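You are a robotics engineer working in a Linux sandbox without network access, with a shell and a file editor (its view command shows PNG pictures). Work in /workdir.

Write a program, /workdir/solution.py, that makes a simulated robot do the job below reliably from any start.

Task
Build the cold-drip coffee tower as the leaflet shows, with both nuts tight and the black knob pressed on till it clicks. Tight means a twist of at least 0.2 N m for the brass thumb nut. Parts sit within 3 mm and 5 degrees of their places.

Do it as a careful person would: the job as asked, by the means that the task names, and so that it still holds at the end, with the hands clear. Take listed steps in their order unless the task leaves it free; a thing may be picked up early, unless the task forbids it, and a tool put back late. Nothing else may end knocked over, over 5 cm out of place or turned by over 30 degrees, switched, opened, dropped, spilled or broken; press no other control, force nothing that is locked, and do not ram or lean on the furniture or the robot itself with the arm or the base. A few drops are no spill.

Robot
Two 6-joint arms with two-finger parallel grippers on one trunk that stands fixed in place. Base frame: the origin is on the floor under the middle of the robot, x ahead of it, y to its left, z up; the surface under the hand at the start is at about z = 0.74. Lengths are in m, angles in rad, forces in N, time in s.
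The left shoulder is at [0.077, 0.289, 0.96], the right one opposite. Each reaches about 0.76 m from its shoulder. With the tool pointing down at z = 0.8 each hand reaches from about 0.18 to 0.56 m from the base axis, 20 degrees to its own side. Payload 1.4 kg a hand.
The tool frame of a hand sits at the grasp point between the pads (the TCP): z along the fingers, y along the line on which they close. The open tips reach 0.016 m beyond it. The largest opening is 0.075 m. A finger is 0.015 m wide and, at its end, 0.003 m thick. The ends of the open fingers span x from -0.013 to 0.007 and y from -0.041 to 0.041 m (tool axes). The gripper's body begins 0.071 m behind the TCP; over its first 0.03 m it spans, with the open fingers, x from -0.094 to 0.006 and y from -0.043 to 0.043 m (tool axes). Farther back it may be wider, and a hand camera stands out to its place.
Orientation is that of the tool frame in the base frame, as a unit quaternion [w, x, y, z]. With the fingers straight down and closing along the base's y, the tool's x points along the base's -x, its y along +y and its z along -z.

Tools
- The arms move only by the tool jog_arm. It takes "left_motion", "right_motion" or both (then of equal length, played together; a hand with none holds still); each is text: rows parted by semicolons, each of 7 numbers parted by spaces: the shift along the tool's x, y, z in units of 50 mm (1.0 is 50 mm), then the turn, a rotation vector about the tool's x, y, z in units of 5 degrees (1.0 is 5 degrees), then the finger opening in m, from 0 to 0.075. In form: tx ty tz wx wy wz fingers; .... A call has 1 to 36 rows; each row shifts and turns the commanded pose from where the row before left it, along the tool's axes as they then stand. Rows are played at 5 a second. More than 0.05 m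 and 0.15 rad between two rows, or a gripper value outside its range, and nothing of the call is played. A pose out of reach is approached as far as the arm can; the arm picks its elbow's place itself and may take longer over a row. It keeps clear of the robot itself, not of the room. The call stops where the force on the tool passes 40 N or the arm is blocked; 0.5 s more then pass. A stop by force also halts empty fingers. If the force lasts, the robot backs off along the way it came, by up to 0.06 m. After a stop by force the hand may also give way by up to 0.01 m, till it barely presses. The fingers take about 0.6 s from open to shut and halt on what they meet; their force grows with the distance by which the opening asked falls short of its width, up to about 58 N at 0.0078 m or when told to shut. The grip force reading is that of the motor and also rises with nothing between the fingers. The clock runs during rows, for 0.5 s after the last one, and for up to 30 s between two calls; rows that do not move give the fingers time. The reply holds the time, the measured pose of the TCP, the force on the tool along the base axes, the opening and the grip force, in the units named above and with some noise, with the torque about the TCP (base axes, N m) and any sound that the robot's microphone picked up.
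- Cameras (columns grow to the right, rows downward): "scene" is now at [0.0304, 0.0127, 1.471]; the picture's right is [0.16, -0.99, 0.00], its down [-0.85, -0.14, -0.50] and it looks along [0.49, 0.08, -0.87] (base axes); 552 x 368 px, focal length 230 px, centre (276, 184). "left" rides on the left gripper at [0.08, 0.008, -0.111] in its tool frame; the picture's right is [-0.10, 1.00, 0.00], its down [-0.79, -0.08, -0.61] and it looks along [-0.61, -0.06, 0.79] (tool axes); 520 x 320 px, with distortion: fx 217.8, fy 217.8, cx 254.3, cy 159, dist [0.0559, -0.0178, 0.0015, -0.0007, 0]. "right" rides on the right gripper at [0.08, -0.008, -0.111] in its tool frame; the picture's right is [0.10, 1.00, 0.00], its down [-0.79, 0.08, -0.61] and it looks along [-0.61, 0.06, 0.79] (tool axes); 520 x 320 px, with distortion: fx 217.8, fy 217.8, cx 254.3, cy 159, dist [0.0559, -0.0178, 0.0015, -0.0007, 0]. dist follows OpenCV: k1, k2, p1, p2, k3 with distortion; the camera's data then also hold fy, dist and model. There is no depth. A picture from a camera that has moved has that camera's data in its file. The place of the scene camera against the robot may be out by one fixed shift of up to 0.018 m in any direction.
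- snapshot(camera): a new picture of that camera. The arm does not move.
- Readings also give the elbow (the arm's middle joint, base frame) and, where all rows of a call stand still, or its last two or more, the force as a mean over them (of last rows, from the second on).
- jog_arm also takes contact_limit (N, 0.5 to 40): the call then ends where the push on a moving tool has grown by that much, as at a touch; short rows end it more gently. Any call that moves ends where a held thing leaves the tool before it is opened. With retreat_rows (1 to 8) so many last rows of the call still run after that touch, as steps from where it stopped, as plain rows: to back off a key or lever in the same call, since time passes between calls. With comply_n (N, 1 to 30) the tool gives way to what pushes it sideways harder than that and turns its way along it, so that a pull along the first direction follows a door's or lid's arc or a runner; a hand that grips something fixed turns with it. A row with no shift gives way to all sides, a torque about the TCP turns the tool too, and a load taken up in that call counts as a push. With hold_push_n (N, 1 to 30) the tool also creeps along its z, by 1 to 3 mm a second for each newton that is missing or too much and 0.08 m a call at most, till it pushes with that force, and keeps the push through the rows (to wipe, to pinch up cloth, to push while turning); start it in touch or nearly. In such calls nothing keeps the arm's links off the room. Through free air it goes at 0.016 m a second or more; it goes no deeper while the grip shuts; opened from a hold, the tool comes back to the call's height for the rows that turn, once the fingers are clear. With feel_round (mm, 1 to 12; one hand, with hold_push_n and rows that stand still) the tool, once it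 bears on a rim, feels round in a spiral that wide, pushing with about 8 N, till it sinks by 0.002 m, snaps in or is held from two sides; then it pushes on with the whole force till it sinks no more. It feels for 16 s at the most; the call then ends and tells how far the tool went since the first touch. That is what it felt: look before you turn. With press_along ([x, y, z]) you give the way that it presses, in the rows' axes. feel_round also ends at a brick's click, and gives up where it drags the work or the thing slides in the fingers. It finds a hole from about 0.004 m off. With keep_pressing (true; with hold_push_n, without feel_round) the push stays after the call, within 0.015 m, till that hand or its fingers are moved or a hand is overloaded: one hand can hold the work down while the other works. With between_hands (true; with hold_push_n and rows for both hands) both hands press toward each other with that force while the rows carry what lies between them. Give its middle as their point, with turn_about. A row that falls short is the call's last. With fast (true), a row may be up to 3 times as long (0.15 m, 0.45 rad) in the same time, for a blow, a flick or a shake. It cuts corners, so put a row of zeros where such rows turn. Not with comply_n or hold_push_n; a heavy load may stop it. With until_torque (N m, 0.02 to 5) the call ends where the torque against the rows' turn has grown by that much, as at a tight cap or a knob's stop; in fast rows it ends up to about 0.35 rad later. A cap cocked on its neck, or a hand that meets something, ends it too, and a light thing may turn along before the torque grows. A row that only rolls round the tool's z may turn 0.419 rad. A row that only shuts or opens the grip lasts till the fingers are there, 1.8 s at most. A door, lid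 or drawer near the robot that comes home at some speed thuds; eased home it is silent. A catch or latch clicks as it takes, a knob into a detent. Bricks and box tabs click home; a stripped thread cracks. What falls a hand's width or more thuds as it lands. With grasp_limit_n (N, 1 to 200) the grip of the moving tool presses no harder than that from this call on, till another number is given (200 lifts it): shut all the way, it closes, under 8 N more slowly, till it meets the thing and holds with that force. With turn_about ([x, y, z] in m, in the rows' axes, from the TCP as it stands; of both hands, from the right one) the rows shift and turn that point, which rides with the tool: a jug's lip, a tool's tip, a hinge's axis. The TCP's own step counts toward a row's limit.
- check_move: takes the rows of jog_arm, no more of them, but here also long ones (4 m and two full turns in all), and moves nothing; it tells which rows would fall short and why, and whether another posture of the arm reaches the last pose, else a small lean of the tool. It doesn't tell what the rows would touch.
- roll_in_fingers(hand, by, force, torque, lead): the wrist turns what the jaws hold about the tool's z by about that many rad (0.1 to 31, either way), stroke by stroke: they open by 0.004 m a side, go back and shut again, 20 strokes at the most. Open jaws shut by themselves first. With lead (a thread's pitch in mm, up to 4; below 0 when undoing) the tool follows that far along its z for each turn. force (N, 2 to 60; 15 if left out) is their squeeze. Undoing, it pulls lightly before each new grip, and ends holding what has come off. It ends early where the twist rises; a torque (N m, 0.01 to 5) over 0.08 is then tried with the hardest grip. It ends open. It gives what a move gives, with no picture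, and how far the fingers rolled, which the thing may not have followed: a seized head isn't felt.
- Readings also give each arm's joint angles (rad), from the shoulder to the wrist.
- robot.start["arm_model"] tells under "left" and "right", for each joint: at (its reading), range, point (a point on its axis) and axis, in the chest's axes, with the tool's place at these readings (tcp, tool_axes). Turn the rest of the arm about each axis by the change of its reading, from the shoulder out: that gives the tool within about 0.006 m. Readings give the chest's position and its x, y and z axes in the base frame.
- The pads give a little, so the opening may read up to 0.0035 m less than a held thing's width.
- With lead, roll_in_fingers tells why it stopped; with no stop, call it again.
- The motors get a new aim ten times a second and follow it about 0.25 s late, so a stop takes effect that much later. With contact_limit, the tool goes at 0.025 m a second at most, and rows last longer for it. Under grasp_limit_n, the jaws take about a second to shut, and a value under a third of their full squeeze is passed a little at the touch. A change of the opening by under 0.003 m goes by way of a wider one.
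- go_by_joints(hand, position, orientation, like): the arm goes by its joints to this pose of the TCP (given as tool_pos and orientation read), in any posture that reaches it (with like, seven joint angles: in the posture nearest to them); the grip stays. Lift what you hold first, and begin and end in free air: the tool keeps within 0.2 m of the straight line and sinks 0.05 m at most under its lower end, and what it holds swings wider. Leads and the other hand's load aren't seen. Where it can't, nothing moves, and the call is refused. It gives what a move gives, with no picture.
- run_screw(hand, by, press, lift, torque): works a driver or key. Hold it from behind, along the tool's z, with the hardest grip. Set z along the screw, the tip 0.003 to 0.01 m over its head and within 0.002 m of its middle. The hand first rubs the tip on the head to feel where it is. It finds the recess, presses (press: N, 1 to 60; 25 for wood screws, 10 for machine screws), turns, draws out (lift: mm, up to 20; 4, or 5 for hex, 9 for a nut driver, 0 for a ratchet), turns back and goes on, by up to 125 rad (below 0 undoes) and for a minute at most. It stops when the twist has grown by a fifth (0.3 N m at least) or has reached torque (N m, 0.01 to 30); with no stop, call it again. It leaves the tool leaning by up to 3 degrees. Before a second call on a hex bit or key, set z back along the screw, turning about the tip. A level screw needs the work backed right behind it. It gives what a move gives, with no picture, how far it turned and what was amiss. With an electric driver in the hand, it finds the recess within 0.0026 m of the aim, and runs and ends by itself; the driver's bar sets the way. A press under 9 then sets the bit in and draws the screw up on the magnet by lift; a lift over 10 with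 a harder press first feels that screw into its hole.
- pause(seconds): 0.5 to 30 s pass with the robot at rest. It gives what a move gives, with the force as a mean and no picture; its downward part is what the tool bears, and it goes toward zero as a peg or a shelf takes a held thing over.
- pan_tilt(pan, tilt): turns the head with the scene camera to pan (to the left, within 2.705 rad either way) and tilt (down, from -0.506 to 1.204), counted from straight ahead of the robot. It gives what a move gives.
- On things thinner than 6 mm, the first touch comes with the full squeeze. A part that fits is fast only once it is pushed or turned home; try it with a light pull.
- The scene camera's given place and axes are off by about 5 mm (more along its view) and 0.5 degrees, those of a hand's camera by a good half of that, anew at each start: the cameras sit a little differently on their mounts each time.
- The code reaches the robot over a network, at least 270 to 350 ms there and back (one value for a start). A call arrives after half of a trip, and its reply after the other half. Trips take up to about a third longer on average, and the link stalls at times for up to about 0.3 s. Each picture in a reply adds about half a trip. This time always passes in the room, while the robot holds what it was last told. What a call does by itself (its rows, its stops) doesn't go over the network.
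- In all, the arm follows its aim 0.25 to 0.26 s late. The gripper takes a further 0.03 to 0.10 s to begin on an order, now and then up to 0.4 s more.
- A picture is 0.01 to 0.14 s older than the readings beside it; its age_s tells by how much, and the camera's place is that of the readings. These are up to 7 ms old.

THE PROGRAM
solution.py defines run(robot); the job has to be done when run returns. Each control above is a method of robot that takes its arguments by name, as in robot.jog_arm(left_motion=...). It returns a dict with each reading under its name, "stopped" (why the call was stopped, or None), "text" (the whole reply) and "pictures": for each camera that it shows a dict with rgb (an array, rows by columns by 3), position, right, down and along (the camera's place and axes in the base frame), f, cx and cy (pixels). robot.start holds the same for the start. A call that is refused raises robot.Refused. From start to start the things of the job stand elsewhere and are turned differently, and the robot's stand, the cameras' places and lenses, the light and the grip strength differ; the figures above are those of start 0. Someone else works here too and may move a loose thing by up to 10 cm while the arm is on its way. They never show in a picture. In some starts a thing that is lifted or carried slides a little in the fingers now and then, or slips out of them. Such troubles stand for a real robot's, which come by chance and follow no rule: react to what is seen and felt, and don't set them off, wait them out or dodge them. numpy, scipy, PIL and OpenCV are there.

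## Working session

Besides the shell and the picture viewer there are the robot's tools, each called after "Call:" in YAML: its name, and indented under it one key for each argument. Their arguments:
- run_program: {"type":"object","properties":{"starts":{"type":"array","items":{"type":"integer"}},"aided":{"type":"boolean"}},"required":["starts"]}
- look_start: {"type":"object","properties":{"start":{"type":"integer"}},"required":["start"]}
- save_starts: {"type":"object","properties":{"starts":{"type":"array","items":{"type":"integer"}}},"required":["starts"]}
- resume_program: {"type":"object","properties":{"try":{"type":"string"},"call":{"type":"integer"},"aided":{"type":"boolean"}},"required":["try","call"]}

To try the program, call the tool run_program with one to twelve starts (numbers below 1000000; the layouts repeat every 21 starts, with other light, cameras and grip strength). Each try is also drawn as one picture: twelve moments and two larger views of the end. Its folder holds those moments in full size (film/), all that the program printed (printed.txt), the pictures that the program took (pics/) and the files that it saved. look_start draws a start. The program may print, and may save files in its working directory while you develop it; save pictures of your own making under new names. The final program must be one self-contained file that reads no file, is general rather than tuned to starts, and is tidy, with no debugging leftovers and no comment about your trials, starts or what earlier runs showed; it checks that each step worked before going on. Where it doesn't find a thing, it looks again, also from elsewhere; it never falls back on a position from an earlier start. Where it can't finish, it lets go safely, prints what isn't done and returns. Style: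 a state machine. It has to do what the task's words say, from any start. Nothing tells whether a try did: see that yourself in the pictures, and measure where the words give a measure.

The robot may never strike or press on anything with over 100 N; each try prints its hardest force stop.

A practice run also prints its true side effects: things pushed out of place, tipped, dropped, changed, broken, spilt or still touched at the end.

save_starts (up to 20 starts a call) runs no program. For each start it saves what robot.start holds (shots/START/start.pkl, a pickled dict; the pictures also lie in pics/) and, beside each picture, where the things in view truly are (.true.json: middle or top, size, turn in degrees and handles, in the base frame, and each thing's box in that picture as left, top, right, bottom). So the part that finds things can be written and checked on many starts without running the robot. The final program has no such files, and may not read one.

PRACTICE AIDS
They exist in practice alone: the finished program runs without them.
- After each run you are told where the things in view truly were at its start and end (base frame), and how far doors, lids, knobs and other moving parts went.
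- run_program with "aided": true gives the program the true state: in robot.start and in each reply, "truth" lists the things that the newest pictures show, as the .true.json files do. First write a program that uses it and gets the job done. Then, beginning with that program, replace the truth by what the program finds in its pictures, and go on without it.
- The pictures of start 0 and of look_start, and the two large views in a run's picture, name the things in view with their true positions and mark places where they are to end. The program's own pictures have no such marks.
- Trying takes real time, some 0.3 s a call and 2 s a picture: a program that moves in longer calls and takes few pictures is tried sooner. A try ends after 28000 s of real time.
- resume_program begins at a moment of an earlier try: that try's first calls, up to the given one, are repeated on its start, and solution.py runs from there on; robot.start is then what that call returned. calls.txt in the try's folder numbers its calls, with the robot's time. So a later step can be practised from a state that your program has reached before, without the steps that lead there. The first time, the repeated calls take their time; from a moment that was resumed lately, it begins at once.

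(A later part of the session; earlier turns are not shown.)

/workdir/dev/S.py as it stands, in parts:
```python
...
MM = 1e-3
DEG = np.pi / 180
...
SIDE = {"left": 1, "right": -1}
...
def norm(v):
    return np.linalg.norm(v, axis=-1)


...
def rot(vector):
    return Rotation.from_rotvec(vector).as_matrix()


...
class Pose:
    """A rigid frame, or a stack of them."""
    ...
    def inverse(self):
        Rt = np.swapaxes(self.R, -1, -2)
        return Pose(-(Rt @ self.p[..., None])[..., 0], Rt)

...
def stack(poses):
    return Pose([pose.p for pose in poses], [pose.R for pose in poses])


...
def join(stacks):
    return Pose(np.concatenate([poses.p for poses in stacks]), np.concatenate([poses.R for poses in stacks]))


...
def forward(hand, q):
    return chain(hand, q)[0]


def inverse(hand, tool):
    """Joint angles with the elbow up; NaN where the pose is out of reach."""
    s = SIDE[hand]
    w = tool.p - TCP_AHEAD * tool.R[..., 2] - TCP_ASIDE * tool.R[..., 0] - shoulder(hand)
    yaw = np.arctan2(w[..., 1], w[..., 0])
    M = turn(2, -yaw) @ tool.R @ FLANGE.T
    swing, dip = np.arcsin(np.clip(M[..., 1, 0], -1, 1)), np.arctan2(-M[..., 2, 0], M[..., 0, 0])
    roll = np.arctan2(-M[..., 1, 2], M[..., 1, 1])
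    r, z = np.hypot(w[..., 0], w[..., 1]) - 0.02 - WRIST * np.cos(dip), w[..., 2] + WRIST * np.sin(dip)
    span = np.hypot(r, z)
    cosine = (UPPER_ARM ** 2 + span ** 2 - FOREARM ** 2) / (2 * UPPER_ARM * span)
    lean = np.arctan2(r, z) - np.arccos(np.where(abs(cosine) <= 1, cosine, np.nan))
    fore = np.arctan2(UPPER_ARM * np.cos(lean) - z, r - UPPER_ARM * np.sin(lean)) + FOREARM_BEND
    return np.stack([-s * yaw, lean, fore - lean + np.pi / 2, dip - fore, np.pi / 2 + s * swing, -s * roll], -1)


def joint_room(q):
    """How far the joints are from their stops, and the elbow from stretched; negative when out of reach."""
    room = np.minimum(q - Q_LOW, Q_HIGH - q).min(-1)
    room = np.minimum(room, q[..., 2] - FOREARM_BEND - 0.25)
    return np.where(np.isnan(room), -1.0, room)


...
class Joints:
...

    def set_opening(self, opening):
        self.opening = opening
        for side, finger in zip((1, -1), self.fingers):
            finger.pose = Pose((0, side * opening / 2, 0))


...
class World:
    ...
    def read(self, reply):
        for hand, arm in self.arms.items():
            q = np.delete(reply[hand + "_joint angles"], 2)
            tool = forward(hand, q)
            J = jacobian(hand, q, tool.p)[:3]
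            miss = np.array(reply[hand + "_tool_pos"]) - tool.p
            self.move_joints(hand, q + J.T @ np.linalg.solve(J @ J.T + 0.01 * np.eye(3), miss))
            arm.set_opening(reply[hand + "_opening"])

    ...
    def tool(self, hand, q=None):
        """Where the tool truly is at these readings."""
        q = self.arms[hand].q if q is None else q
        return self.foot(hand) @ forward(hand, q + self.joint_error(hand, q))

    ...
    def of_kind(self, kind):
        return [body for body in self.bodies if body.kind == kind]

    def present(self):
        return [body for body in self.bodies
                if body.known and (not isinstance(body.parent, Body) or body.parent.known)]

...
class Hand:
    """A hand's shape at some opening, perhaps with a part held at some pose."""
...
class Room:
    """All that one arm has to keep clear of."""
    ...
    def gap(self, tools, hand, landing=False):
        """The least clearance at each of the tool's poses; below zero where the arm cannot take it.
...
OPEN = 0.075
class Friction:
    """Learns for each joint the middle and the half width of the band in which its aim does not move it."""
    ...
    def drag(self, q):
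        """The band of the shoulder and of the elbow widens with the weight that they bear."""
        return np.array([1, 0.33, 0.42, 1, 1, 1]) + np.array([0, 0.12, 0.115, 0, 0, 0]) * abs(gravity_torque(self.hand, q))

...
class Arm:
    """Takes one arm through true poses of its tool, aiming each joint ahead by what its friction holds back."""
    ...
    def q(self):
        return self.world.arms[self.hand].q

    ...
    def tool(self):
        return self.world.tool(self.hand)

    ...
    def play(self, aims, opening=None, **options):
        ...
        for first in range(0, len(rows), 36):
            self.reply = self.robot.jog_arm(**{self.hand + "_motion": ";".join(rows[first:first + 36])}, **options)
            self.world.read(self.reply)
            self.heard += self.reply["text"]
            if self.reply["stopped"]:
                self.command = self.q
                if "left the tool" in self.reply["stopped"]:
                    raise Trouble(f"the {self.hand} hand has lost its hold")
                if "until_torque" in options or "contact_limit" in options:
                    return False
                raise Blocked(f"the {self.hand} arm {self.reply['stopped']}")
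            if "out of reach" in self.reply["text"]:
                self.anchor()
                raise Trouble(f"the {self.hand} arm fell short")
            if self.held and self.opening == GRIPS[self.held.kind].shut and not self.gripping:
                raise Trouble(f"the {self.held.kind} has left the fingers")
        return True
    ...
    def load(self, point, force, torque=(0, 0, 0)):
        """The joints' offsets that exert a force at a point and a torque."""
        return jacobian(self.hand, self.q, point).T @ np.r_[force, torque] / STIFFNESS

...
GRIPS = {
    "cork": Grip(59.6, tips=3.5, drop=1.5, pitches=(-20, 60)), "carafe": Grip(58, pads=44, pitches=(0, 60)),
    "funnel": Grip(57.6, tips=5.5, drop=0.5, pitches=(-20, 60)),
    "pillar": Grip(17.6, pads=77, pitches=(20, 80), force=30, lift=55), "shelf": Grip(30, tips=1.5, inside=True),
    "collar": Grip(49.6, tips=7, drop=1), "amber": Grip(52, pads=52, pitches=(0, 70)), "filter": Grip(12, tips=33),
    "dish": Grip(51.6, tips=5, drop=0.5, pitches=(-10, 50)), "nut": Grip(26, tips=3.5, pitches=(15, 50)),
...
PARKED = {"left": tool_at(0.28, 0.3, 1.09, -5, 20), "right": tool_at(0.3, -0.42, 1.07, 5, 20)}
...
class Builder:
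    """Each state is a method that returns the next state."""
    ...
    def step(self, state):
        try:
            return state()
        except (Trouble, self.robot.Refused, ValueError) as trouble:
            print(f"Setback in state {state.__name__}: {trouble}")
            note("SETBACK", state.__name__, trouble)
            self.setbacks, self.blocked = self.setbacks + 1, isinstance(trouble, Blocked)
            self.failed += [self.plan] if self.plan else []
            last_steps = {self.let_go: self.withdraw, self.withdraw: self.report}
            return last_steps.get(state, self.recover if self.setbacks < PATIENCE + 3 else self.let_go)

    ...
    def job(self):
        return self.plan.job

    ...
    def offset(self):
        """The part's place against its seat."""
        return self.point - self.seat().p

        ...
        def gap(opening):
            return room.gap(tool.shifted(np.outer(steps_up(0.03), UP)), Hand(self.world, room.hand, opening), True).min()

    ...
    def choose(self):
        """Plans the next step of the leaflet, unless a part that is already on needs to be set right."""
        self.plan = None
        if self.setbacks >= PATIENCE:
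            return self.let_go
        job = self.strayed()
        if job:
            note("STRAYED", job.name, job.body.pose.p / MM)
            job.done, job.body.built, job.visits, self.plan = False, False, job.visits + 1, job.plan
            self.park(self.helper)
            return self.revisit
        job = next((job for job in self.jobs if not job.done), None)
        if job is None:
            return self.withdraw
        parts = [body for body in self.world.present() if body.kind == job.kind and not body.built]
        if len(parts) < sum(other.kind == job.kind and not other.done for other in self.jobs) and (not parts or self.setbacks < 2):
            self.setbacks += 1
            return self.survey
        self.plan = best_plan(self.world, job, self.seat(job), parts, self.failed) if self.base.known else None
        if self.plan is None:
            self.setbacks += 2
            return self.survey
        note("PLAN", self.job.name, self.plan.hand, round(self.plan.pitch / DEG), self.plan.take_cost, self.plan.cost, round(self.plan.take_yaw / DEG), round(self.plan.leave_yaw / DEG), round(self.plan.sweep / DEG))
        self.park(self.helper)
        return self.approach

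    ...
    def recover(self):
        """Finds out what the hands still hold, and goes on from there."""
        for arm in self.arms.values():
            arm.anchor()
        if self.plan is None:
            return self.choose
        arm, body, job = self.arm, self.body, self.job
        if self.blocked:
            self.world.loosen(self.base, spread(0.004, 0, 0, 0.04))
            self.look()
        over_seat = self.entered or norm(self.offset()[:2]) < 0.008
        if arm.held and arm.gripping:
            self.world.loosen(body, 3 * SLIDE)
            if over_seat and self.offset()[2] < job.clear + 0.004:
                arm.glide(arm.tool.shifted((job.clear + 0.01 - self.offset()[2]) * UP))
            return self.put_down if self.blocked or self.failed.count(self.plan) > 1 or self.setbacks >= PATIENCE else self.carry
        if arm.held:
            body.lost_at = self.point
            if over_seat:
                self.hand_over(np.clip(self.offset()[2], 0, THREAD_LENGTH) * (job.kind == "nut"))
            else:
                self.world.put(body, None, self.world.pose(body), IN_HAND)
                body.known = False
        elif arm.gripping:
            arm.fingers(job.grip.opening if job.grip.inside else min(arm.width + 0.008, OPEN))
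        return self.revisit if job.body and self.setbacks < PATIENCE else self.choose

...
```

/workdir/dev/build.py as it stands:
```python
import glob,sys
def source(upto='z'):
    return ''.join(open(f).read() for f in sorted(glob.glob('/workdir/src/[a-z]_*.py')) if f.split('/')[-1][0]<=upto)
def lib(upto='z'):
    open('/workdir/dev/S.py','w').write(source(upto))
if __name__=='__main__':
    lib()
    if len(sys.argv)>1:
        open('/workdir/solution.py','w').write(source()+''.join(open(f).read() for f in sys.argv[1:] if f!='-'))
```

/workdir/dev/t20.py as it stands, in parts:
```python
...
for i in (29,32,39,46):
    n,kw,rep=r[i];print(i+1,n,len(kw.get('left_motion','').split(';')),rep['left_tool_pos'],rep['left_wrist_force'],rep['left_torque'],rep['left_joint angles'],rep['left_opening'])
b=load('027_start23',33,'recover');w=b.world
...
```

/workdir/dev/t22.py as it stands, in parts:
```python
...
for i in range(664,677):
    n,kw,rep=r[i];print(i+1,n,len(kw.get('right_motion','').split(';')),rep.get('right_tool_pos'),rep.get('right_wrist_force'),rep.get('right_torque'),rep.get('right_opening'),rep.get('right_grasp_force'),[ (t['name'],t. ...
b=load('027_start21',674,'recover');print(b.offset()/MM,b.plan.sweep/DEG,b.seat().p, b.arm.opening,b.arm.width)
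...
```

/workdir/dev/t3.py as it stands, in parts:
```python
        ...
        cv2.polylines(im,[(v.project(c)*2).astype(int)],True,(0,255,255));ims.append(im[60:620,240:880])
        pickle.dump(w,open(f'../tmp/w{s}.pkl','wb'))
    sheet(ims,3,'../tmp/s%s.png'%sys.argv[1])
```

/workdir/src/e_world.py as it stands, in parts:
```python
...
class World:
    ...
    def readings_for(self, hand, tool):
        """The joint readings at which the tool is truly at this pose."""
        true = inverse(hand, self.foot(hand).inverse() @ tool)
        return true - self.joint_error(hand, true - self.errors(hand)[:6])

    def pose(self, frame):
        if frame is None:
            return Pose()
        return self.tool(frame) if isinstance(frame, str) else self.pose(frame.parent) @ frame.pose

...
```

```bash
cd /workdir; cat src/g_room.py; cat src/c_parts.py; sed -n 1,40p dev/data.py
```

```text
# ---------------------------------------------------------------- clearance and routes

WIDE = 0.03
JOINT_MARGIN = 0.05
CORNER = 0.06


class Cloud:
    """Balls (x, y, z, radius) that stand for a shape, gathered in clusters."""

    def __init__(self, balls):
        clusters = [balls]
        while len(clusters[0]) > 40:
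            clusters = [half for cluster in clusters for half in
                        np.array_split(cluster[cluster[:, np.ptp(cluster[:, :3], axis=0).argmax()].argsort()], 2)]
        self.balls = np.array([np.resize(cluster, clusters[0].shape) for cluster in clusters])
        self.centres = (self.balls[..., :3].min(1) + self.balls[..., :3].max(1)) / 2
        self.radii = (norm(self.balls[..., :3] - self.centres[:, None]) + self.balls[..., 3]).max(1)


def balls_of(pieces, pose, step):
    out = []
    for piece in pieces:
        if piece.solid:
            if not hasattr(piece, "balls"):
                X, radius = (piece.beads(), piece.radius) if isinstance(piece, Limb) else (piece.skin(step), 0)
                piece.balls = np.c_[X, np.full(len(X), radius)]
            out.append(np.c_[pose.outward(piece.balls[:, :3]), piece.balls[:, 3]])
    return np.vstack(out)


class Hand:
    """A hand's shape at some opening, perhaps with a part held at some pose."""

    def __init__(self, world, hand, opening, held=None, pose=None):
        arm = world.arms[hand]
        balls = np.vstack([balls_of(finger.pieces, Pose((0, side * opening / 2, 0)), 0.008)
                           for side, finger in zip((1, -1), arm.fingers)] + [balls_of(arm.palm.pieces, Pose(), 0.008)])
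        self.tips, self.back = Cloud(balls[balls[:, 2] > -0.012]), Cloud(balls[balls[:, 2] <= -0.012])
        self.load = Cloud(balls_of(held.pieces, pose or held.pose, 0.008)) if held else None


class Room:
    """All that one arm has to keep clear of."""

    def __init__(self, world, hand, without=(), alone=False, extra=()):
        self.world, self.hand, self.joint_margin = world, hand, JOINT_MARGIN
        bodies = [body for body in world.present() if body.parent != hand and body not in without]
        self.obstacles = [(piece, pose, 0.0) for _, piece, pose in world.pieces(bodies)]
        if not alone:
            self.obstacles += [(piece, pose, 0.008) for _, piece, pose in [*world.robot_pieces(OTHER[hand]), *extra]]

    @staticmethod
    def lessen(gap, tools, cloud, centres, distance):
        i, c = np.nonzero(distance(centres) - cloud.radii < gap[:, None])
        if len(i):
            np.minimum.at(gap, i, (distance(tools[i].outward(cloud.balls[c, :, :3])) - cloud.balls[c, :, 3]).min(1))

    def cloud_gap(self, tools, cloud, obstacles, floor=True, wall_pad=0.003):
        gap, centres = np.full(len(tools.p), WIDE), tools.outward(cloud.centres)
        reach = cloud.radii.max() + WIDE
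        low, high = centres.min((0, 1)) - reach, centres.max((0, 1)) + reach
        for piece, pose, pad in obstacles:
            centre = pose.p + pose.R @ piece.centre
            if norm(centre - np.clip(centre, low, high)) < piece.bound:
                self.lessen(gap, tools, cloud, centres, lambda X: piece.distance(pose.inward(X)) - pad)
        if floor:
            self.lessen(gap, tools, cloud, centres, lambda X: X[..., 2] - TABLE_Z)
        if self.world.table:
            self.lessen(gap, tools, cloud, centres, lambda X: self.world.table.wall_gap(X) - wall_pad)
        return gap

    def limb_gap(self, q):
        limbs = arm_limbs(self.hand, q + self.world.joint_error(self.hand, q))
        counts = [int(norm(b - a)[0] / 0.035) + 2 for a, b, _ in limbs]
        beads = self.world.foot(self.hand).outward(
            np.hstack([np.linspace(a, b, count, axis=1) for (a, b, _), count in zip(limbs, counts)]))
        radii = np.repeat([radius for _, _, radius in limbs], counts)
        gap = self.world.table.wall_gap(beads) if self.world.table else np.ones(beads.shape[:2])
        for piece, pose, pad in self.obstacles:
            if (pose.p + pose.R @ piece.centre)[2] + piece.bound > TABLE_Z + 0.12:
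                gap = np.minimum(gap, piece.distance(pose.inward(beads)) - pad)
        return (gap - radii).min(1)

    def keep_out_gap(self, q, hand):
        """The robot halts near its own body; this counts by half, since the aims run ahead of the readings."""
        tools, gap = forward(self.hand, q), np.full(len(q), 2 * WIDE)
        for piece in TRUNK:
            self.lessen(gap, tools, hand.back, tools.outward(hand.back.centres), lambda X: piece.distance(X) - 0.012)
        return gap / 2

    def gap(self, tools, hand, landing=False):
        """The least clearance at each of the tool's poses; below zero where the arm cannot take it.

        When landing, the fingertips and the load may touch what lies under them.
        """
        out = np.full(len(tools.p), -1.0)
        q = self.world.readings_for(self.hand, tools)
        able = joint_room(q) > self.joint_margin
        if not able.any():
            return out
        tools, q = tools[able], q[able]
        beside = self.obstacles
        if landing:
            lowest = tools.outward(hand.tips.balls[..., :3].reshape(-1, 3))[..., 2].min()
            beside = [(piece, pose, pad) for piece, pose, pad in beside if pad or top_of(piece, pose) > lowest + 3 * MM]
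        trunk = [(piece, Pose(), 0.008) for piece in TRUNK]
        gaps = [self.limb_gap(q), self.cloud_gap(tools, hand.back, self.obstacles + trunk),
                self.cloud_gap(tools, hand.tips, beside + trunk, not landing),
                self.keep_out_gap(q, hand)]
        if hand.load and not landing:
            gaps.append(self.cloud_gap(tools, hand.load, self.obstacles + trunk, wall_pad=-0.008))
        out[able] = np.min(gaps, 0)
        return out

    def waypoints(self, start, goal, count):
        """Poses anywhere between and around two ends."""
        rng = self.world.rng
        poses = blend(start, goal, np.clip(rng.uniform(-0.2, 1.2, count), 0, 1))
        p = poses.p + rng.normal(size=(count, 3)) * [0.09, 0.09, 0.07]
        p[:, 2] = np.maximum(p[:, 2], TABLE_Z + 0.1 + 0.3 * rng.uniform(size=count) ** 2)
        yaw = np.arctan2(*(p - shoulder(self.hand))[:, 1::-1].T) + rng.normal(size=count) * 0.6
        own = np.arctan2(-poses.R[:, 0, 1], poses.R[:, 1, 1])
        swing = np.where(np.arange(count) % 2, wrap(yaw - own), rng.normal(size=count) * 0.2)
        return Pose(p, turn(2, swing) @ poses.R)

    def route(self, start, goal, hand):
        """Poses from start to goal with straight ways between them that are as clear as can be, or None."""
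        ends = stack([start, goal])
        self.joint_margin = np.clip(joint_room(self.world.readings_for(self.hand, ends)).min() - 0.02, -0.05, JOINT_MARGIN)
        end_gap = np.maximum(self.gap(ends, hand), -0.02)
        if end_gap[1] < -3 * MM:
            return None

        def risk(poses, along=np.zeros(3)):
            """The toll for each metre. A graze counts for less when going straight up or down."""
            gap, slot = self.gap(poses, hand), np.clip(end_gap.min() - 2 * MM, -2.5 * MM, MM)
            need = np.minimum(*[own - 2 * MM + 0.2 * way(poses, end) for own, end in zip(end_gap, ends)])
            cost = np.maximum((0.024 / (np.maximum(gap, 0) + 0.002)) ** 2 - 1, 0) + 1e5 * np.maximum(-gap, 0)
            return np.where(gap >= np.minimum(need, slot), 1 + cost * (1.05 - along[..., 2] ** 2), np.inf)

        def toll(a, b):
            poses = blend(a, b, np.linspace(0, 1, int(way(a, b) / 0.008) + 2))
            return CORNER + way(a, b) * risk(poses, (b.p - a.p) / (way(a, b) + 1e-9)).mean()

        direct = toll(start, goal)
        if direct < 2 * CORNER + 1.5 * way(start, goal):
            return [start, goal]
        (first, first_toll), (last, last_toll) = exits(start, risk), exits(goal, risk)
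        for count in (700, 2000):
            between = self.waypoints(start, goal, count)
            nodes = join([ends, first, last, between[risk(between) < 1.5][:count // 2]])
            length, own = way(nodes[:, None], nodes[None, :]), risk(nodes)
            guess = CORNER + 1.2 * length * (1 + 0.25 * (own + own[:, None] - 2))
            known = np.full(guess.shape, np.nan)
            known[:2] = np.inf
            known[0, 1:2 + len(first_toll)] = [direct, *first_toll]
            known[1, 2 + len(first_toll):2 + len(first_toll) + len(last_toll)] = last_toll
            known[:, :2] = known[:2].T.copy()
            known[0, 1] = direct
            path = cheapest_path(length, guess, known, lambda i, j: toll(nodes[i], nodes[j]))
            if path:
                return shortened([nodes[i] for i in path], toll)
        return None


def exits(end, risk):
    """Poses that are reached from this one by going straight up or back, and the toll of going there."""
    back = np.cross(end.R[:, 1], -UP)
    ways = np.array([UP] + [turn(2, swing) @ (np.cos(rise) * back + np.sin(rise) * UP)
                            for rise in (0, 0.5, 0.9, 1.25) for swing in (-0.5, 0, 0.5)])
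    steps = np.arange(1, 26)
    poses = end.shifted((ways[:, None] * 0.008 * steps[:, None]).reshape(-1, 3))
    toll = CORNER + 0.008 * np.cumsum(risk(poses, np.repeat(ways, len(steps), 0)).reshape(len(ways), -1), 1)
    keep = (np.isfinite(toll) & np.isin(steps, (3, 7, 12, 18, 25))).ravel()
    return poses[keep], toll.ravel()[keep]


def cheapest_path(length, guess, known, toll):
    """Nodes from the first to the second, working out the toll only of edges that look promising."""
    for left in range(120, -1, -1):
        cost = np.where(np.isnan(known), guess if left else np.inf, known)
        total, before = dijkstra(cost, indices=0, return_predecessors=True)
        if np.isinf(total[1]):
            return None
        path = [1]
        while path[0]:
            path.insert(0, before[path[0]])
        untried = [edge for edge in zip(path, path[1:]) if np.isnan(known[edge])]
        if not untried:
            return path
        for i, j in untried:
            known[i, j] = known[j, i] = toll(i, j)
            if known[i, j] > guess[i, j]:
                alike = np.exp(-(length[i, :, None] + length[j]) / 0.1)
                guess += 0.15 * length ** 2 * np.isinf(known[i, j]) + min(known[i, j] - guess[i, j], 0.3) * (alike + alike.T)


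def shortened(path, toll):
    """The cheapest way through some of the path's poses."""
    best = [(0, path[:1])]
    for pose in path[1:]:
        best.append(min(((cost + toll(ahead[-1], pose), ahead + [pose]) for cost, ahead in best), key=lambda x: x[0]))
    return best[-1][1]


def top_of(piece, pose):
    if isinstance(piece, Block):
        return pose.outward(piece.v)[:, 2].max()
    return pose.p[2] + max(piece.high * pose.R[2, 2], piece.low * pose.R[2, 2]) + piece.radius * np.sin(pose.tilt)


# ---------------------------------------------------------------- the parts and the robot's own body

ROD_X, ROD_TOP, THREAD_END = 60, 234, 217
PEGS = [(-24, -24), (24, -24), (-24, 24), (24, 24)]
SOCKET, SOCKET_TOP, RACK_TOP = (60.7, 0), 38, 8
IN_SOCKET = Pose(np.array([*SOCKET, SOCKET_TOP - 25]) * MM)


def rod(x):
    """The polished shaft, whose highlights pass for edges, and the dull thread."""
    return [Turned([(0, 18, -1), (4, 18, 0), (4, THREAD_END, 0), (0, THREAD_END, -1)], (x, 0), trust=0.2),
            Turned([(0, THREAD_END, -1), (4, THREAD_END, 1), (4, 232, 0), (2.5, ROD_TOP, 0), (0, ROD_TOP, -1)], (x, 0),
                   trust=2)]


SHAPES = {
    "base": [slab(158.5, 92.5, 7, 17.7, fitted="top"), slab(160, 92.5, 7, 16, fitted="foot"),
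             slab(163, 95, 1.5, 5, fitted="foot"), Turned([(34.5, 18, 1), (34.5, 23, 1), (31, 23, 1), (31, 18, 1)]),
             *rod(-ROD_X), *rod(ROD_X)],
    "cork": [Turned([(0, 0, -1), (29.8, 0, 0), (29.8, 9.2, 1), (0, 10, -1)])],
    "carafe": [Turned([(0, 0, -1), (29, 1, 1), (29, 57.5, 1), (26.5, 57.5, 0), (26.5, 4, -1), (0, 4, -1)])],
    "funnel": [Turned([(8, 0, -1), (24, 0, -1), (24, 6, -1), (28.7, 6, 1), (29, 14.5, 1), (25, 15, -1), (7.7, 3.3, 1),
                       (8, 0, -1)])],
    "pillar": [Turned([(4.6, 0, -1), (8.8, 0, 1), (8.8, 89.5, 1), (4.6, 89.8, 1), (4.6, 0, -1)])],
    "shelf": [slab(152, 58.4, 0, 9.8, holes=[(0, 19.2), (-ROD_X, 4.5), (ROD_X, 4.5)]), bore(19.2, 0, 9.8),
              bore(4.5, 0, 9.8, (-ROD_X, 0)), bore(4.5, 0, 9.8, (ROD_X, 0))],
    "collar": [Turned([(16, 0, -1), (18.5, 0, -1), (18.5, 7.8, -1), (24.8, 7.8, 1), (24.8, 15.7, 1), (16.6, 16, 1),
                       (16, 0, -1)])],
    "amber": [Turned([(0, 0, -1), (12, 0, 1), (12, 16, -1), (26, 17.5, 1), (26, 65.5, 1), (23.7, 65.5, 0),
                      (23.7, 20, -1), (0, 20, -1)])],
    "filter": [Turned([(0, 0, -1), (21.4, 0, 0), (21.4, 5, 1), (3, 5, -1), (3, 31, -1), (5.8, 31, 0), (6, 42.5, 1),
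                       (0, 43, -1)])],
    "dish": [Turned([(8, 0, -1), (21, 0, -1), (21, 5.3, -1), (25.7, 5.3, 1), (26, 13.5, 1), (22, 14, -1), (8.7, 2.7, 1),
                     (8, 0, -1)])],
    "flask": [Turned([(0, 0, -1), (12, 0, 1), (12, 16, -1), (29, 17, 1), (29, 77.5, 1), (26.8, 77.5, 0),
                      (26.8, 20, -1), (0, 20, -1)])],
    "lid": [Turned([(6, 0, -1), (24, 0, -1), (24, 5.2, -1), (29, 5.2, 0), (29, 11.8, 1), (6.2, 12.1, 1), (6, 0, -1)])],
    "nut": [Turned([(4, 0, -1), (8.2, 0, 1), (8.2, 3.3, -1), (12.8, 3.3, 1), (12.9, 12.3, 1), (3.9, 12.5, 1), (4, 0, -1)])],
    "knob": [Turned([(0, 0, -1), (8.4, 0, 1), (9.5, 6.3, 0), (11.7, 13.2, 0), (11.6, 22.8, 0), (8.6, 26.8, 0),
                     (4, 27.8, 0), (0, 28, -1)])],
    "needle": [Turned([(0, 0, -1), (2.5, 0, -1), (2.5, 25, -1), (7, 25, 0), (7, 29.5, 1), (3, 29.5, 0), (3, 79.5, 0),
                       (5.6, 79.5, 0), (5.6, 91, 1), (3.2, 91, 0), (3.2, 103, 0), (1.8, 105, 0), (0, 105, -1)])],
    "rack": [slab(114.5, 84.5, 1, 7.5, (16.2, 0)),
             Turned([(0, RACK_TOP, -1), (8.5, RACK_TOP, 0), (8.5, SOCKET_TOP, 0), (0, SOCKET_TOP, -1)], SOCKET)],
    "leaflet": [Block([(x, y, z) for x in (-210.5, 210.5) for y, z in ((3, 0), (0, 4), (148, 260), (152, 0))],
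                      [(1, 5), (1, 2), (5, 6), (2, 6)])],
}


def finger_section(z, far, near, thickness):
    return [(x, y, z) for x in (far, near) for y in (0, thickness)]


def mirrored(corners, side):
    return np.array(corners, float) * [1, side, 1]


FINGER_SECTIONS = [finger_section(16, -4, 7.5, 3), finger_section(0, -18, 8, 4.5), finger_section(-16, -28, 8.3, 7.5),
                   finger_section(-40, -48, 8.4, 18.5), finger_section(-51, -86, 8.5, 24.5),
                   finger_section(-67, -88, 8.5, 25.5)]
SLIDERS = {"slider": [(x, y, z) for x in (-2, 10) for y in (-35, 23) for z in (-66, -76)],
           "plain": [(x, y, z) for x in (-98, -86) for y in (-35, 23) for z in (-66, -76)]}
FINGER_WIRES = {
    "plain": [(-39.2, 0, -32.7), (-18.2, 0, -1.4), (-13.2, 0, 4.6), (-6.7, 0, 12.1), (8.5, 21.7, -53.3),
              (8.4, 7.3, -18.8), (8.1, 5.0, -9.6), (8.0, 2.5, 5.5), (7.1, 22.0, -64.7), (-4.4, 19.1, -66.7)],
    "slider": [(-33.7, 0, -27.6), (-17.8, 0, 0.4), (-14.0, 0, 4.9), (-7.5, 0, 12.4), (8.3, 22.5, -53.9),
               (8.4, 7.7, -19.0), (8.1, 5.5, -9.8), (8.0, 2.8, 5.2), (6.6, 23.0, -55.5), (6.0, 23.5, -67.4),
               (9.7, -28.9, -66.4), (9.9, -12.9, -66.6), (8.3, -34.7, -75.3), (5.1, -35.0, -71.1)],
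}
PALM = Block([(x, y, z) for x in (-94, 7) for y in (-43, 43) for z in (-71, -101)])
MOTOR = Limb(np.array([-0.044, 0, -0.11]), np.array([-0.044, 0, -0.18]), 0.033)
PLATE = Block([(x, y, z) for x in (-110, 155) for y in (-425, 425) for z in (780, 850)])
TRUNK = [PLATE, Limb(np.array([-0.01, 0, 0.85]), np.array([-0.01, 0, 1.4]), 0.04),
         *[Limb(shoulder(hand) - 0.1 * UP, shoulder(hand), 0.055) for hand in SIDE]]


def finger_pieces(side, kind):
    blocks = [a + b for a, b in zip(FINGER_SECTIONS, FINGER_SECTIONS[1:])] + [SLIDERS[kind]]
    return [Block(mirrored(corners, side)) for corners in blocks] + [Wires(mirrored(FINGER_WIRES[kind], side))]


def hand_pieces(hand):
    lens = np.array([0.08, 0.008 * SIDE[hand], -0.111])
    back = lens + [0.007, 0, -0.009]
    return [PALM, MOTOR, Limb(back - [0, 0.001, 0], back + [0, 0.001, 0], 0.021),
            Limb(back, np.array([0, 0, -0.12]), 0.01)]


def arm_limbs(hand, q):
    """Capsules (a, b, radius) around the upper arm, the forearm and the wrist with its motors."""
    _, points, axes = chain(hand, q)
    base, elbow, wrist, neck = (points[..., i, :] for i in (1, 2, 3, 4))
    across, outward = axes[..., 3, :], SIDE[hand] * axes[..., 4, :]
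    knee = elbow + 0.05 * np.cross(unit(wrist - elbow), across)
    motor = neck + 0.062 * outward
    return [(base, elbow, 0.055), (elbow, knee, 0.055), (knee, wrist + 0.1 * (knee - wrist), 0.046),
            (wrist - 0.02 * across, wrist + 0.02 * across, 0.036), (wrist, neck, 0.036),
            (motor, motor + 0.3 * (wrist - neck), 0.042), (wrist, motor, 0.036)]
import pickle,glob
def survey(s): return pickle.load(open(glob.glob(f'/workdir/runs/00[78]_start{s+21}/rec.pkl')[0],'rb'))
def run(n,s='*'): return pickle.load(open(glob.glob(f'/workdir/runs/{n:03d}_start{s}/rec.pkl')[0],'rb'))
NAMES={'tower base':'base','cork mat':'cork','glass carafe':'carafe','white funnel lid':'funnel','wooden pillar':'pillar','tower shelf':'shelf','black collar':'collar','amber grounds cylinder':'amber','ceramic filter disc':'filter','steel drip dish':'dish','blue water flask':'flask'}
def truth(s): return [(NAMES[t['name']],t['centre'][0],t['centre'][1],t['yaw']) for t in survey(s)[0][2]['truth']]
```

```bash
cd /workdir; cat > dev/mock.py <<'EOF'
import sys, pickle, time, traceback
import S, data
from S import *
np.set_printoptions(precision=1, suppress=True, linewidth=200)
class Refused(Exception): pass
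class Mock:
    Refused = Refused
    def __init__(s, start, seed):
        s.start = start; s.rng = np.random.default_rng(seed); s.time = 0; s.calls = 0
        s.q = {h: np.delete(start[h + '_joint angles'], 2) for h in SIDE}
        s.cmd = {h: forward(h, s.q[h]) for h in SIDE}; s.open = {h: .075 for h in SIDE}; s.fr = {h: Friction(h) for h in SIDE}
        s.worst = {}; s.clicks = 0; s.state = ''; s.times = {}
    def reply(s, stopped=None, text=''):
        s.calls += 1
        r = {'stopped': stopped, 'text': text, 'time': s.time}
        for h in SIDE:
            r[h + '_joint angles'] = np.insert(s.q[h], 2, 0); r[h + '_tool_pos'] = forward(h, s.q[h]).p; r[h + '_opening'] = s.open[h]
            r[h + '_wrist_force'] = r[h + '_torque'] = np.zeros(3); r[h + '_grasp_force'] = 0.
        return r
    def tick(s, t): s.time += t; s.times[s.state] = s.times.get(s.state, 0) + t
    def go_by_joints(s, hand, **k):
        s.cmd[hand] = forward(hand, s.q[hand]); s.tick(1.5); return s.reply()
    def jog_arm(s, **k):
        h = 'left' if 'left_motion' in k else 'right'; b = s.b; w = b.world; qs = []; stopped = None; text = ''
        rows = np.array([[float(x) for x in r.split()] for r in k[h + '_motion'].split(';')])
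        assert len(rows) <= 36 and (norm(rows[:, :3]) <= 1).all() and (norm(rows[:, 3:6]) * 5 * DEG <= .15).all() and np.isfinite(rows).all()
        assert (rows[:, 6] >= 0).all() and (rows[:, 6] <= .075).all(), rows[:, 6]
        ops = []
        for i, r in enumerate(rows):
            s.cmd[h] = s.cmd[h] @ Pose(r[:3] * .05, rot(r[3:6] * 5 * DEG)); c = inverse(h, s.cmd[h]); f = s.fr[h]
            if joint_room(c).min() < -0.02: text = 'out of reach'
            mid = c - f.x[:, 0]; band = f.drag(s.q[h]) * f.x[:, 1]
            s.q[h] = np.clip(s.q[h], mid - band, mid + band); o = r[6]
            if b.plan and b.plan.hand == h and s.state in ('grasp', 'wind', 'tighten', 'revisit') and o == b.job.grip.shut: s.grip = (h, b.job.grip)
            if getattr(s, 'grip', None) and s.grip[0] == h:
                if o == s.grip[1].shut: o = s.grip[1].width
                else: s.grip = None
            s.open[h] = o; qs.append(s.q[h]); ops.append(o); s.tick(.2)
            if 'until_torque' in k and i > 6 and b.offset()[2] < 3e-4: stopped = 'torque'; s.cmd[h] = forward(h, s.q[h]); break
            if 'contact_limit' in k and i > 3: stopped = 'touch'; s.cmd[h] = forward(h, s.q[h]); break
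        s.tick(.9)
        if s.state == 'click':
            s.clicks += 1; text += 'click' * (s.clicks > 3)
        landing = s.state not in ('approach', 'carry', 'choose', 'withdraw', 'survey', 'put_down', 'revisit') or (b.plan and b.plan.hand != h and False)
        room = Room(w, h, [b.body] if b.plan and b.plan.hand == h and landing else []); room.joint_margin = -.2
        g = room.gap(w.tool(h, np.array(qs)), Hand(w, h, ops[-1], b.arms[h].held), bool(landing and b.plan and b.plan.hand == h)).min()
        if g < (0 if landing else .002): s.worst[(b.job.name if b.plan else '', s.state, h[0])] = min(g, s.worst.get((b.job.name if b.plan else '', s.state, h[0]), 1))
        return s.reply(stopped, text)
def stub(b, robot, tilt):
    e = b.eyes
    def look(*c):
        robot.tick(1.0 * len(c))
        for body in b.world.present():
            if body.parent in SIDE and not getattr(body, 'tilted', 0):
                body.tilted = 1; g = GRIPS[body.kind]; r = robot.rng
                c = np.array([0, 0, .008]); R = rot(np.array([r.normal() * .008, r.normal() * tilt, r.normal() * .008]))
                body.pose = Pose(c - R @ c + r.normal(size=3) * [.001, 0, .0007], R) @ body.pose
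            elif body.parent not in SIDE: body.tilted = 0
        e.views, e.seen = [], {}
    e.look = look; e.fit = lambda *b: .8
def world(s):
    old = pickle.load(open(f'../tmp/w{s}.pkl', 'rb')); start = data.survey(s)[0][2]
    return old, start
def make(s, tilt=.04):
    old, start = world(s); robot = Mock(start, s); b = Builder(robot); robot.b = b; w = b.world
    w.x, w.P, w.table = old.x, old.P, old.table
    for k in set(x.kind for x in w.bodies):
        for new, o in zip(w.of_kind(k), old.of_kind(k)):
            new.known = o.known
            if new.parent is None: new.pose = o.pose
    stub(b, robot, tilt); return b, robot
def play(s, loud=False, prepare=None, hook=None):
    b, robot = make(s); out = []; t = time.time()
    def note(*a):
        f = lambda w: '%.2f' % w if isinstance(w, (float, np.floating)) else str(w)
        if loud and a[0] != 'DRIVE': print('%.0f' % robot.time, robot.state, *map(f, a), flush=True)
        if a[0] in ('SETBACK', 'STRAYED') or a[0] == 'PLAN' and ('aside' in a[1] or a[5] > 9) or a[0] == 'suit' and a[1] > 25: out.append('[%s %s]' % (b.job.name if b.plan else '', ' '.join(map(f, a))))
    S.note = note
    def survey():
        out.append('SURVEY'); return b.choose
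    survey.__name__ = 'survey'; b.survey = survey
    if prepare: prepare(b)
    state = b.choose
    try:
        while state:
            robot.state = state.__name__
            if hook: hook(b, robot)
            state = b.step(state)
            if robot.time > 6000: out.append('ENDLESS'); break
    except Exception: traceback.print_exc()
    print('==', s, 'cpu %.0f sim %.0f' % (time.time() - t, robot.time), *out, {' '.join(k): round(v / MM, 1) for k, v in robot.worst.items()}, flush=True)
    if loud: print({k: round(v) for k, v in robot.times.items()})
    return b, robot
if __name__ == '__main__':
    S.Arm.load = lambda s, *a: np.zeros(6)
    loud = 'v' in sys.argv
    for s in [int(a) for a in sys.argv[1:] if a != 'v']: play(s, loud)
EOF
cd dev; python3 build.py; grep -n "def note" -A4 ../src/a_math.py; export OMP_NUM_THREADS=1 OPENBLAS_NUM_THREADS=1; (timeout 500 python3 mock.py 1 > ../tmp/o2.txt 2>&1 &) ; timeout 500 python3 mock.py 0 v > ../tmp/o1.txt 2>&1; grep -v " align \| press \| lower\| grasp \| centre \| enter " ../tmp/o1.txt | cut -c1-200 | tail -130; cat ../tmp/o2.txt
```

```text
27:def note(*words):
28-    pass
29-
30-
31-class Trouble(Exception):
667 choose SETBACK choose no clear route for the left arm
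670 choose PLAN upper pillar 1 left 50 0.22 1.29 -66 6 0
684 approach approach 0.80
693 carry suit 1.78 0 5.67
707 carry carry 0.80 [  3.8   1.1 132.8] [56.   1.  57.2] 2.91
707 carry suit 2.05 1 5.67
725 release release 33.60 33.60
730 check CHECK upper pillar 1 0.80 [ 0.4 -0.3 -0. ] 0.04 0.80
730 choose PLAN upper pillar 2 right 60 0.61 1.89 -24 6 0
Setback in state choose: no clear route for the left arm
735 choose SETBACK choose no clear route for the left arm
738 choose PLAN upper pillar 2 left 60 1.01 2.24 -12 6 0
751 approach approach 0.80
761 carry suit 1.62 0.50 5.67
774 carry carry 0.80 [ -2.5  -1.1 134.1] [66.1 -0.1 40.6] 3.05
774 carry suit 1.67 1 5.67
792 release release 33.60 33.60
798 check CHECK upper pillar 2 0.80 [-0.1  0.1  0. ] 0.04 0.80
798 choose PLAN upper shelf left 30 0.42 0.60 -78 -68 0
819 approach approach 0.80
827 carry suit 0.26 1 -67.90
840 carry carry 0.80 [ 1.8 -0.3 42.5] [ 3.6 -0.  19.9] 1.56
840 carry suit 0.27 1 -67.90
853 release release 4.00 4.00
858 check CHECK upper shelf 0.80 [ 0.1 -0.1 -0. ] 0.04 0.80
858 choose PLAN nut 1 right 45 0.14 3.56 18 36 66
875 approach approach 0.80
883 carry suit 0.92 1 35.67
895 carry carry 0.80 [-0.2 -1.9 32.7] [ 8.7  0.  18.6] 4.62
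895 carry suit 0.92 1 35.67
908 thread thread [ 0.1 -0.2  6.1] 66.00
916 wind LOOK 0 0.80 [ 0.  -0.   6.1] [449.2  50.1] 95.67
923 wind stroke True 0.00 -66.18 26.00
936 wind stroke True 0.00 -66.18 26.00
950 wind stroke True 0.00 -66.18 26.00
959 wind LOOK 3 0.80 [ 0.  -0.   4.7] [449.2  50.1] 95.67
966 wind stroke True 0.00 -66.18 26.00
979 wind stroke True 0.00 -66.18 26.00
993 wind stroke True 0.00 -66.18 26.00
1002 wind LOOK 6 0.80 [ 0.  -0.   3.3] [449.2  50.1] 95.67
1008 wind stroke True 0.00 -66.18 26.00
1022 wind stroke True 0.00 -66.18 26.00
1036 wind stroke True 0.00 -66.18 26.00
1044 wind LOOK 9 0.80 [ 0.  -0.   1.9] [449.2  50.1] 95.67
1051 wind stroke True 0.00 -66.18 26.00
1060 wind LOOK 10 0.80 [ 0.  -0.   1.5] [449.2  50.1] 95.67
1067 wind stroke True 0.00 -66.18 26.00
1076 wind LOOK 11 0.80 [ 0. -0.  1.] [449.2  50.1] 95.67
1085 wind stroke True 0.00 -66.18 26.00
1095 tighten LOOK 12 0.80 [ 0.  -0.   0.6] [449.2  50.1] 95.67
1098 tighten TW 28.70 [0. 0. 0.] [0. 0. 0.] [-1.   1.1  0.7] 26.00
1099 tighten TW 28.70 [0. 0. 0.] [0. 0. 0.] [-1.   1.1  0.7] 26.00
1100 tighten TW 28.70 [0. 0. 0.] [0. 0. 0.] [-1.   1.1  0.7] 26.00
1103 tighten LOOK 12 0.80 [ 0.  -0.   0.6] [449.2  50.1] 95.67
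1105 release release 42.00 42.00
1109 check CHECK nut 1 0.80 [0.  0.  0.6] 0.00 0.80
1109 choose PLAN nut 2 left 30 0.12 3.36 -60 -24 66
1128 approach approach 0.80
1136 carry suit 0.96 1 -24.33
1150 carry carry 0.80 [-1.7 -1.9 30.5] [ 7.9  0.2 21.8] 1.56
1150 carry suit 0.96 1 -24.33
1164 thread thread [0.  0.  5.9] 66.00
1171 wind LOOK 0 0.80 [ 0.  -0.   5.9] [449.2  50.1] 95.67
1178 wind stroke True 0.00 -66.16 26.00
1190 wind stroke True 0.00 -66.16 26.00
1203 wind stroke True 0.00 -66.16 26.00
1211 wind LOOK 3 0.80 [ 0.  -0.   4.5] [449.2  50.1] 95.67
1217 wind stroke True 0.00 -66.16 26.00
1230 wind stroke True 0.00 -66.16 26.00
1243 wind stroke True 0.00 -66.16 26.00
1251 wind LOOK 6 0.80 [ 0.  -0.   3.1] [449.2  50.1] 95.67
1257 wind stroke True 0.00 -66.16 26.00
1270 wind stroke True 0.00 -66.16 26.00
1282 wind stroke True 0.00 -66.16 26.00
1291 wind LOOK 9 0.80 [ 0.  -0.   1.7] [449.2  50.1] 95.67
1297 wind stroke True 0.00 -66.16 26.00
1305 wind LOOK 10 0.80 [ 0.  -0.   1.3] [449.2  50.1] 95.67
1312 wind stroke True 0.00 -66.16 26.00
1320 wind LOOK 11 0.80 [ 0.  -0.   0.8] [449.2  50.1] 95.67
1328 wind stroke True 0.00 -66.16 26.00
1338 tighten LOOK 12 0.80 [ 0.  -0.   0.4] [449.2  50.1] 95.67
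1340 tighten TW 28.75 [0. 0. 0.] [0. 0. 0.] [0.6 1.4 0.9] 26.00
1342 tighten TW 28.75 [0. 0. 0.] [0. 0. 0.] [0.6 1.4 0.9] 26.00
1343 tighten TW 28.75 [0. 0. 0.] [0. 0. 0.] [0.6 1.4 0.9] 26.00
1346 tighten LOOK 12 0.80 [ 0.  -0.   0.4] [449.2  50.1] 95.67
1348 release release 42.00 42.00
1352 check CHECK nut 2 0.80 [0.  0.  0.4] 0.00 0.80
1352 choose PLAN upper collar left 20 0.39 0.60 -66 -42 0
1371 approach approach 0.80
1379 carry suit 0.50 1 -42.33
1392 carry carry 0.80 [ 0.8  1.6 23.5] [ 6.1  0.  24.4] 3.64
1392 carry suit 0.34 1 -42.33
1403 release release 65.60 65.60
1408 check CHECK upper collar 0.80 [ 0. -0. -0.] 0.04 0.80
1408 choose PLAN water flask left 55 0.37 0.88 60 -36 0
1427 approach approach 0.80
1436 carry suit 0.11 1 -36.33
1451 carry carry 0.80 [ 3.8  0.3 33. ] [49.4 -0.6 43. ] 1.42
1451 carry suit 0.11 1 -36.33
1468 release release 74.00 74.00
1473 check CHECK water flask 0.80 [ 0. -0. -0.] 0.04 0.80
1473 choose PLAN needle left 55 0.36 1.29 -30 6 0
1492 approach approach 0.80
1501 carry suit 1.16 0.50 5.67
1515 carry carry 0.80 [ 4.4  0.3 99.3] [66.9  0.5 57.9] 2.43
1515 carry suit 1.40 1 5.67
1533 release release 27.20 27.20
1539 check CHECK needle 0.80 [ 0.5 -0.3 -0. ] 0.04 0.80
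1539 choose PLAN wooden lid left 35 0.12 0.39 -66 -30 0
1558 approach approach 0.80
1566 carry suit 0.34 1 -30.33
1578 carry carry 0.80 [-1.7 -2.3 43.5] [ 7.9  0.2 21.5] 1.13
1578 carry suit 0.31 1 -30.33
1594 release release 74.00 74.00
1598 check CHECK wooden lid 0.80 [ 0.6 -0.3 -0. ] 0.04 0.80
1598 choose PLAN knob left 45 0.17 0.87 -12 6 0
1618 approach approach 0.80
1626 carry suit 1.07 0.50 5.67
1640 carry carry 0.80 [-0.7 -1.9 28.8] [14.6  0.1 20.4] 1.75
1640 carry suit 1.11 1 5.67
1651 click CLICK 3 [-0.2  0.3  3.7] [0. 0. 0.]
1653 click CLICK 6 [-0.2  0.3  3.7] [0. 0. 0.]
1654 click CLICK 10 [-0.2  0.3  3.7] [0. 0. 0.]
1656 click CLICK 14 [-0.2  0.3  3.7] [0. 0. 0.]
1658 release release 39.30 39.30
1663 check CHECK knob 0.80 [ 0.8 -0.  -0. ] 0.04 0.80
1676 report FINAL ('carafe', array([ 0.1, -0. ])) ('funnel lid', array([ 0.2, -0.1])) ('amber cylinder', array([-0.3,  0.2])) ('filter disc', array([ 0.2, -0.2])) ('drip dish', array([-0.1,  0.1])) ('
The tower is built, both nuts are tight and the knob has clicked.
== 0 cpu 128 sim 1676 [lower pillar 1 SETBACK choose no clear route for the left arm] [lower pillar 1 SETBACK choose no clear route for the left arm] [lower collar SETBACK choose no clear route for th
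{'choose': 106, 'approach': 277, 'grasp': 172, 'carry': 301, 'align': 111, 'enter': 81, 'release': 91, 'check': 40, 'centre': 12, 'recover': 18, 'lower': 61, 'thread': 10, 'wind': 338, 'tighten': 37, 
The tower is built, both nuts are tight and the knob has clicked.
== 1 cpu 102 sim 1710 {'upper pillar 1 carry l': np.float64(1.6), 'nut 1 wind l': np.float64(-1.5)}
```

```bash
cd /workdir/dev; grep -n "SETBACK\|PLAN" ../tmp/o1.txt | cut -c1-150 | head -40; cat > t30.py <<'EOF'
from mock import *
b,robot=make(0);w=b.world
for s in range(20):
    b,robot=make(s);w=b.world
    print(s,[(h,(Room(w,h,alone=True).gap(stack([PARKED[h]]),Hand(w,h,OPEN))/MM).round(1),joint_room(w.readings_for(h,PARKED[h])).round(2)) for h in SIDE], w.pose(b.base).p.round(2), w.pose(w.of_kind('leaflet')[0]).p.round(2))
EOF
python3 t30.py
```

```text
1:0 choose PLAN cork mat left 15 0.14 5.37 -48 6 0
15:60 choose PLAN carafe left 60 0.55 2.05 -54 6 0
30:123 choose PLAN funnel lid left 15 0.16 2.86 -66 6 0
45:186 choose PLAN lower pillar 1 right 60 0.24 1.47 6 6 0
47:191 choose SETBACK choose no clear route for the left arm
48:194 choose PLAN lower pillar 1 right 60 0.28 1.52 18 6 0
50:196 choose SETBACK choose no clear route for the left arm
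51:199 choose PLAN lower pillar 1 left 60 0.29 1.55 -6 6 0
66:262 choose PLAN lower pillar 2 left 60 0.17 1.41 -30 6 0
83:333 choose PLAN lower shelf left 30 0.45 0.80 -6 -1 0
99:398 choose PLAN lower collar right 30 0.25 0.99 72 6 0
101:403 choose SETBACK choose no clear route for the left arm
102:406 choose PLAN lower collar right 25 0.28 0.99 90 6 0
104:408 choose SETBACK choose no clear route for the left arm
105:411 choose PLAN lower collar left 10 0.30 1.03 -66 6 0
119:467 choose PLAN amber cylinder left 20 0.12 0.34 -18 -78 0
137:534 choose PLAN filter disc left 20 0.34 0.87 60 6 0
153:599 choose PLAN drip dish left 20 0.11 0.26 6 -54 0
169:662 choose PLAN upper pillar 1 right 40 0.24 1.13 0 6 0
171:667 choose SETBACK choose no clear route for the left arm
172:670 choose PLAN upper pillar 1 left 50 0.22 1.29 -66 6 0
187:730 choose PLAN upper pillar 2 right 60 0.61 1.89 -24 6 0
189:735 choose SETBACK choose no clear route for the left arm
190:738 choose PLAN upper pillar 2 left 60 1.01 2.24 -12 6 0
205:798 choose PLAN upper shelf left 30 0.42 0.60 -78 -68 0
220:858 choose PLAN nut 1 right 45 0.14 3.56 18 36 66
257:1109 choose PLAN nut 2 left 30 0.12 3.36 -60 -24 66
295:1352 choose PLAN upper collar left 20 0.39 0.60 -66 -42 0
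308:1408 choose PLAN water flask left 55 0.37 0.88 60 -36 0
325:1473 choose PLAN needle left 55 0.36 1.29 -30 6 0
340:1539 choose PLAN wooden lid left 35 0.12 0.39 -66 -30 0
356:1598 choose PLAN knob left 45 0.17 0.87 -12 6 0
376:== 0 cpu 128 sim 1676 [lower pillar 1 SETBACK choose no clear route for the left arm] [lower pillar 1 SETBACK choose no clear route for the left a
0 [('left', array([30.]), np.float64(0.06)), ('right', array([30.]), np.float64(0.16))] [0.5 0.1 0.7] [0.6 0.2 0.7]
1 [('left', array([30.]), np.float64(0.08)), ('right', array([30.]), np.float64(0.13))] [0.4 0.1 0.7] [0.6 0.1 0.7]
2 [('left', array([-1000.]), np.float64(0.03)), ('right', array([30.]), np.float64(0.18))] [0.4 0.1 0.7] [0.6 0.2 0.7]
3 [('left', array([30.]), np.float64(0.05)), ('right', array([30.]), np.float64(0.16))] [0.4 0.1 0.7] [0.7 0.1 0.7]
4 [('left', array([30.]), np.float64(0.06)), ('right', array([30.]), np.float64(0.13))] [0.5 0.1 0.7] [0.7 0.1 0.7]
5 [('left', array([-1000.]), np.float64(0.04)), ('right', array([30.]), np.float64(0.17))] [0.4 0.1 0.7] [0.7 0.1 0.7]
6 [('left', array([-1000.]), np.float64(0.03)), ('right', array([30.]), np.float64(0.19))] [0.5 0.2 0.7] [0.7 0.2 0.7]
7 [('left', array([30.]), np.float64(0.07)), ('right', array([30.]), np.float64(0.16))] [0.4 0.1 0.7] [0.6 0.1 0.7]
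8 [('left', array([30.]), np.float64(0.07)), ('right', array([30.]), np.float64(0.17))] [0.4 0.2 0.7] [0.6 0.2 0.7]
9 [('left', array([30.]), np.float64(0.08)), ('right', array([30.]), np.float64(0.15))] [0.4 0.1 0.7] [0.7 0.2 0.7]
10 [('left', array([30.]), np.float64(0.06)), ('right', array([30.]), np.float64(0.1))] [0.4 0.1 0.7] [0.7 0.1 0.7]
11 [('left', array([30.]), np.float64(0.08)), ('right', array([30.]), np.float64(0.11))] [0.4 0.1 0.7] [0.6 0.1 0.7]
12 [('left', array([30.]), np.float64(0.06)), ('right', array([30.]), np.float64(0.14))] [0.5 0.1 0.7] [0.7 0.1 0.7]
13 [('left', array([-1000.]), np.float64(0.04)), ('right', array([30.]), np.float64(0.18))] [0.5 0.1 0.7] [0.7 0.2 0.7]
14 [('left', array([30.]), np.float64(0.06)), ('right', array([30.]), np.float64(0.15))] [0.5 0.1 0.7] [0.7 0.1 0.7]
15 [('left', array([30.]), np.float64(0.09)), ('right', array([30.]), np.float64(0.15))] [0.4 0.1 0.7] [0.7 0.1 0.7]
16 [('left', array([30.]), np.float64(0.11)), ('right', array([30.]), np.float64(0.12))] [0.4 0.2 0.7] [0.7 0.1 0.7]
17 [('left', array([-1000.]), np.float64(0.04)), ('right', array([30.]), np.float64(0.16))] [0.4 0.2 0.7] [0.7 0.2 0.7]
18 [('left', array([-1000.]), np.float64(0.03)), ('right', array([30.]), np.float64(0.14))] [0.5 0.1 0.7] [0.7 0.2 0.7]
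19 [('left', array([30.]), np.float64(0.1)), ('right', array([30.]), np.float64(0.15))] [0.5 0.1 0.7] [0.7 0.2 0.7]
```

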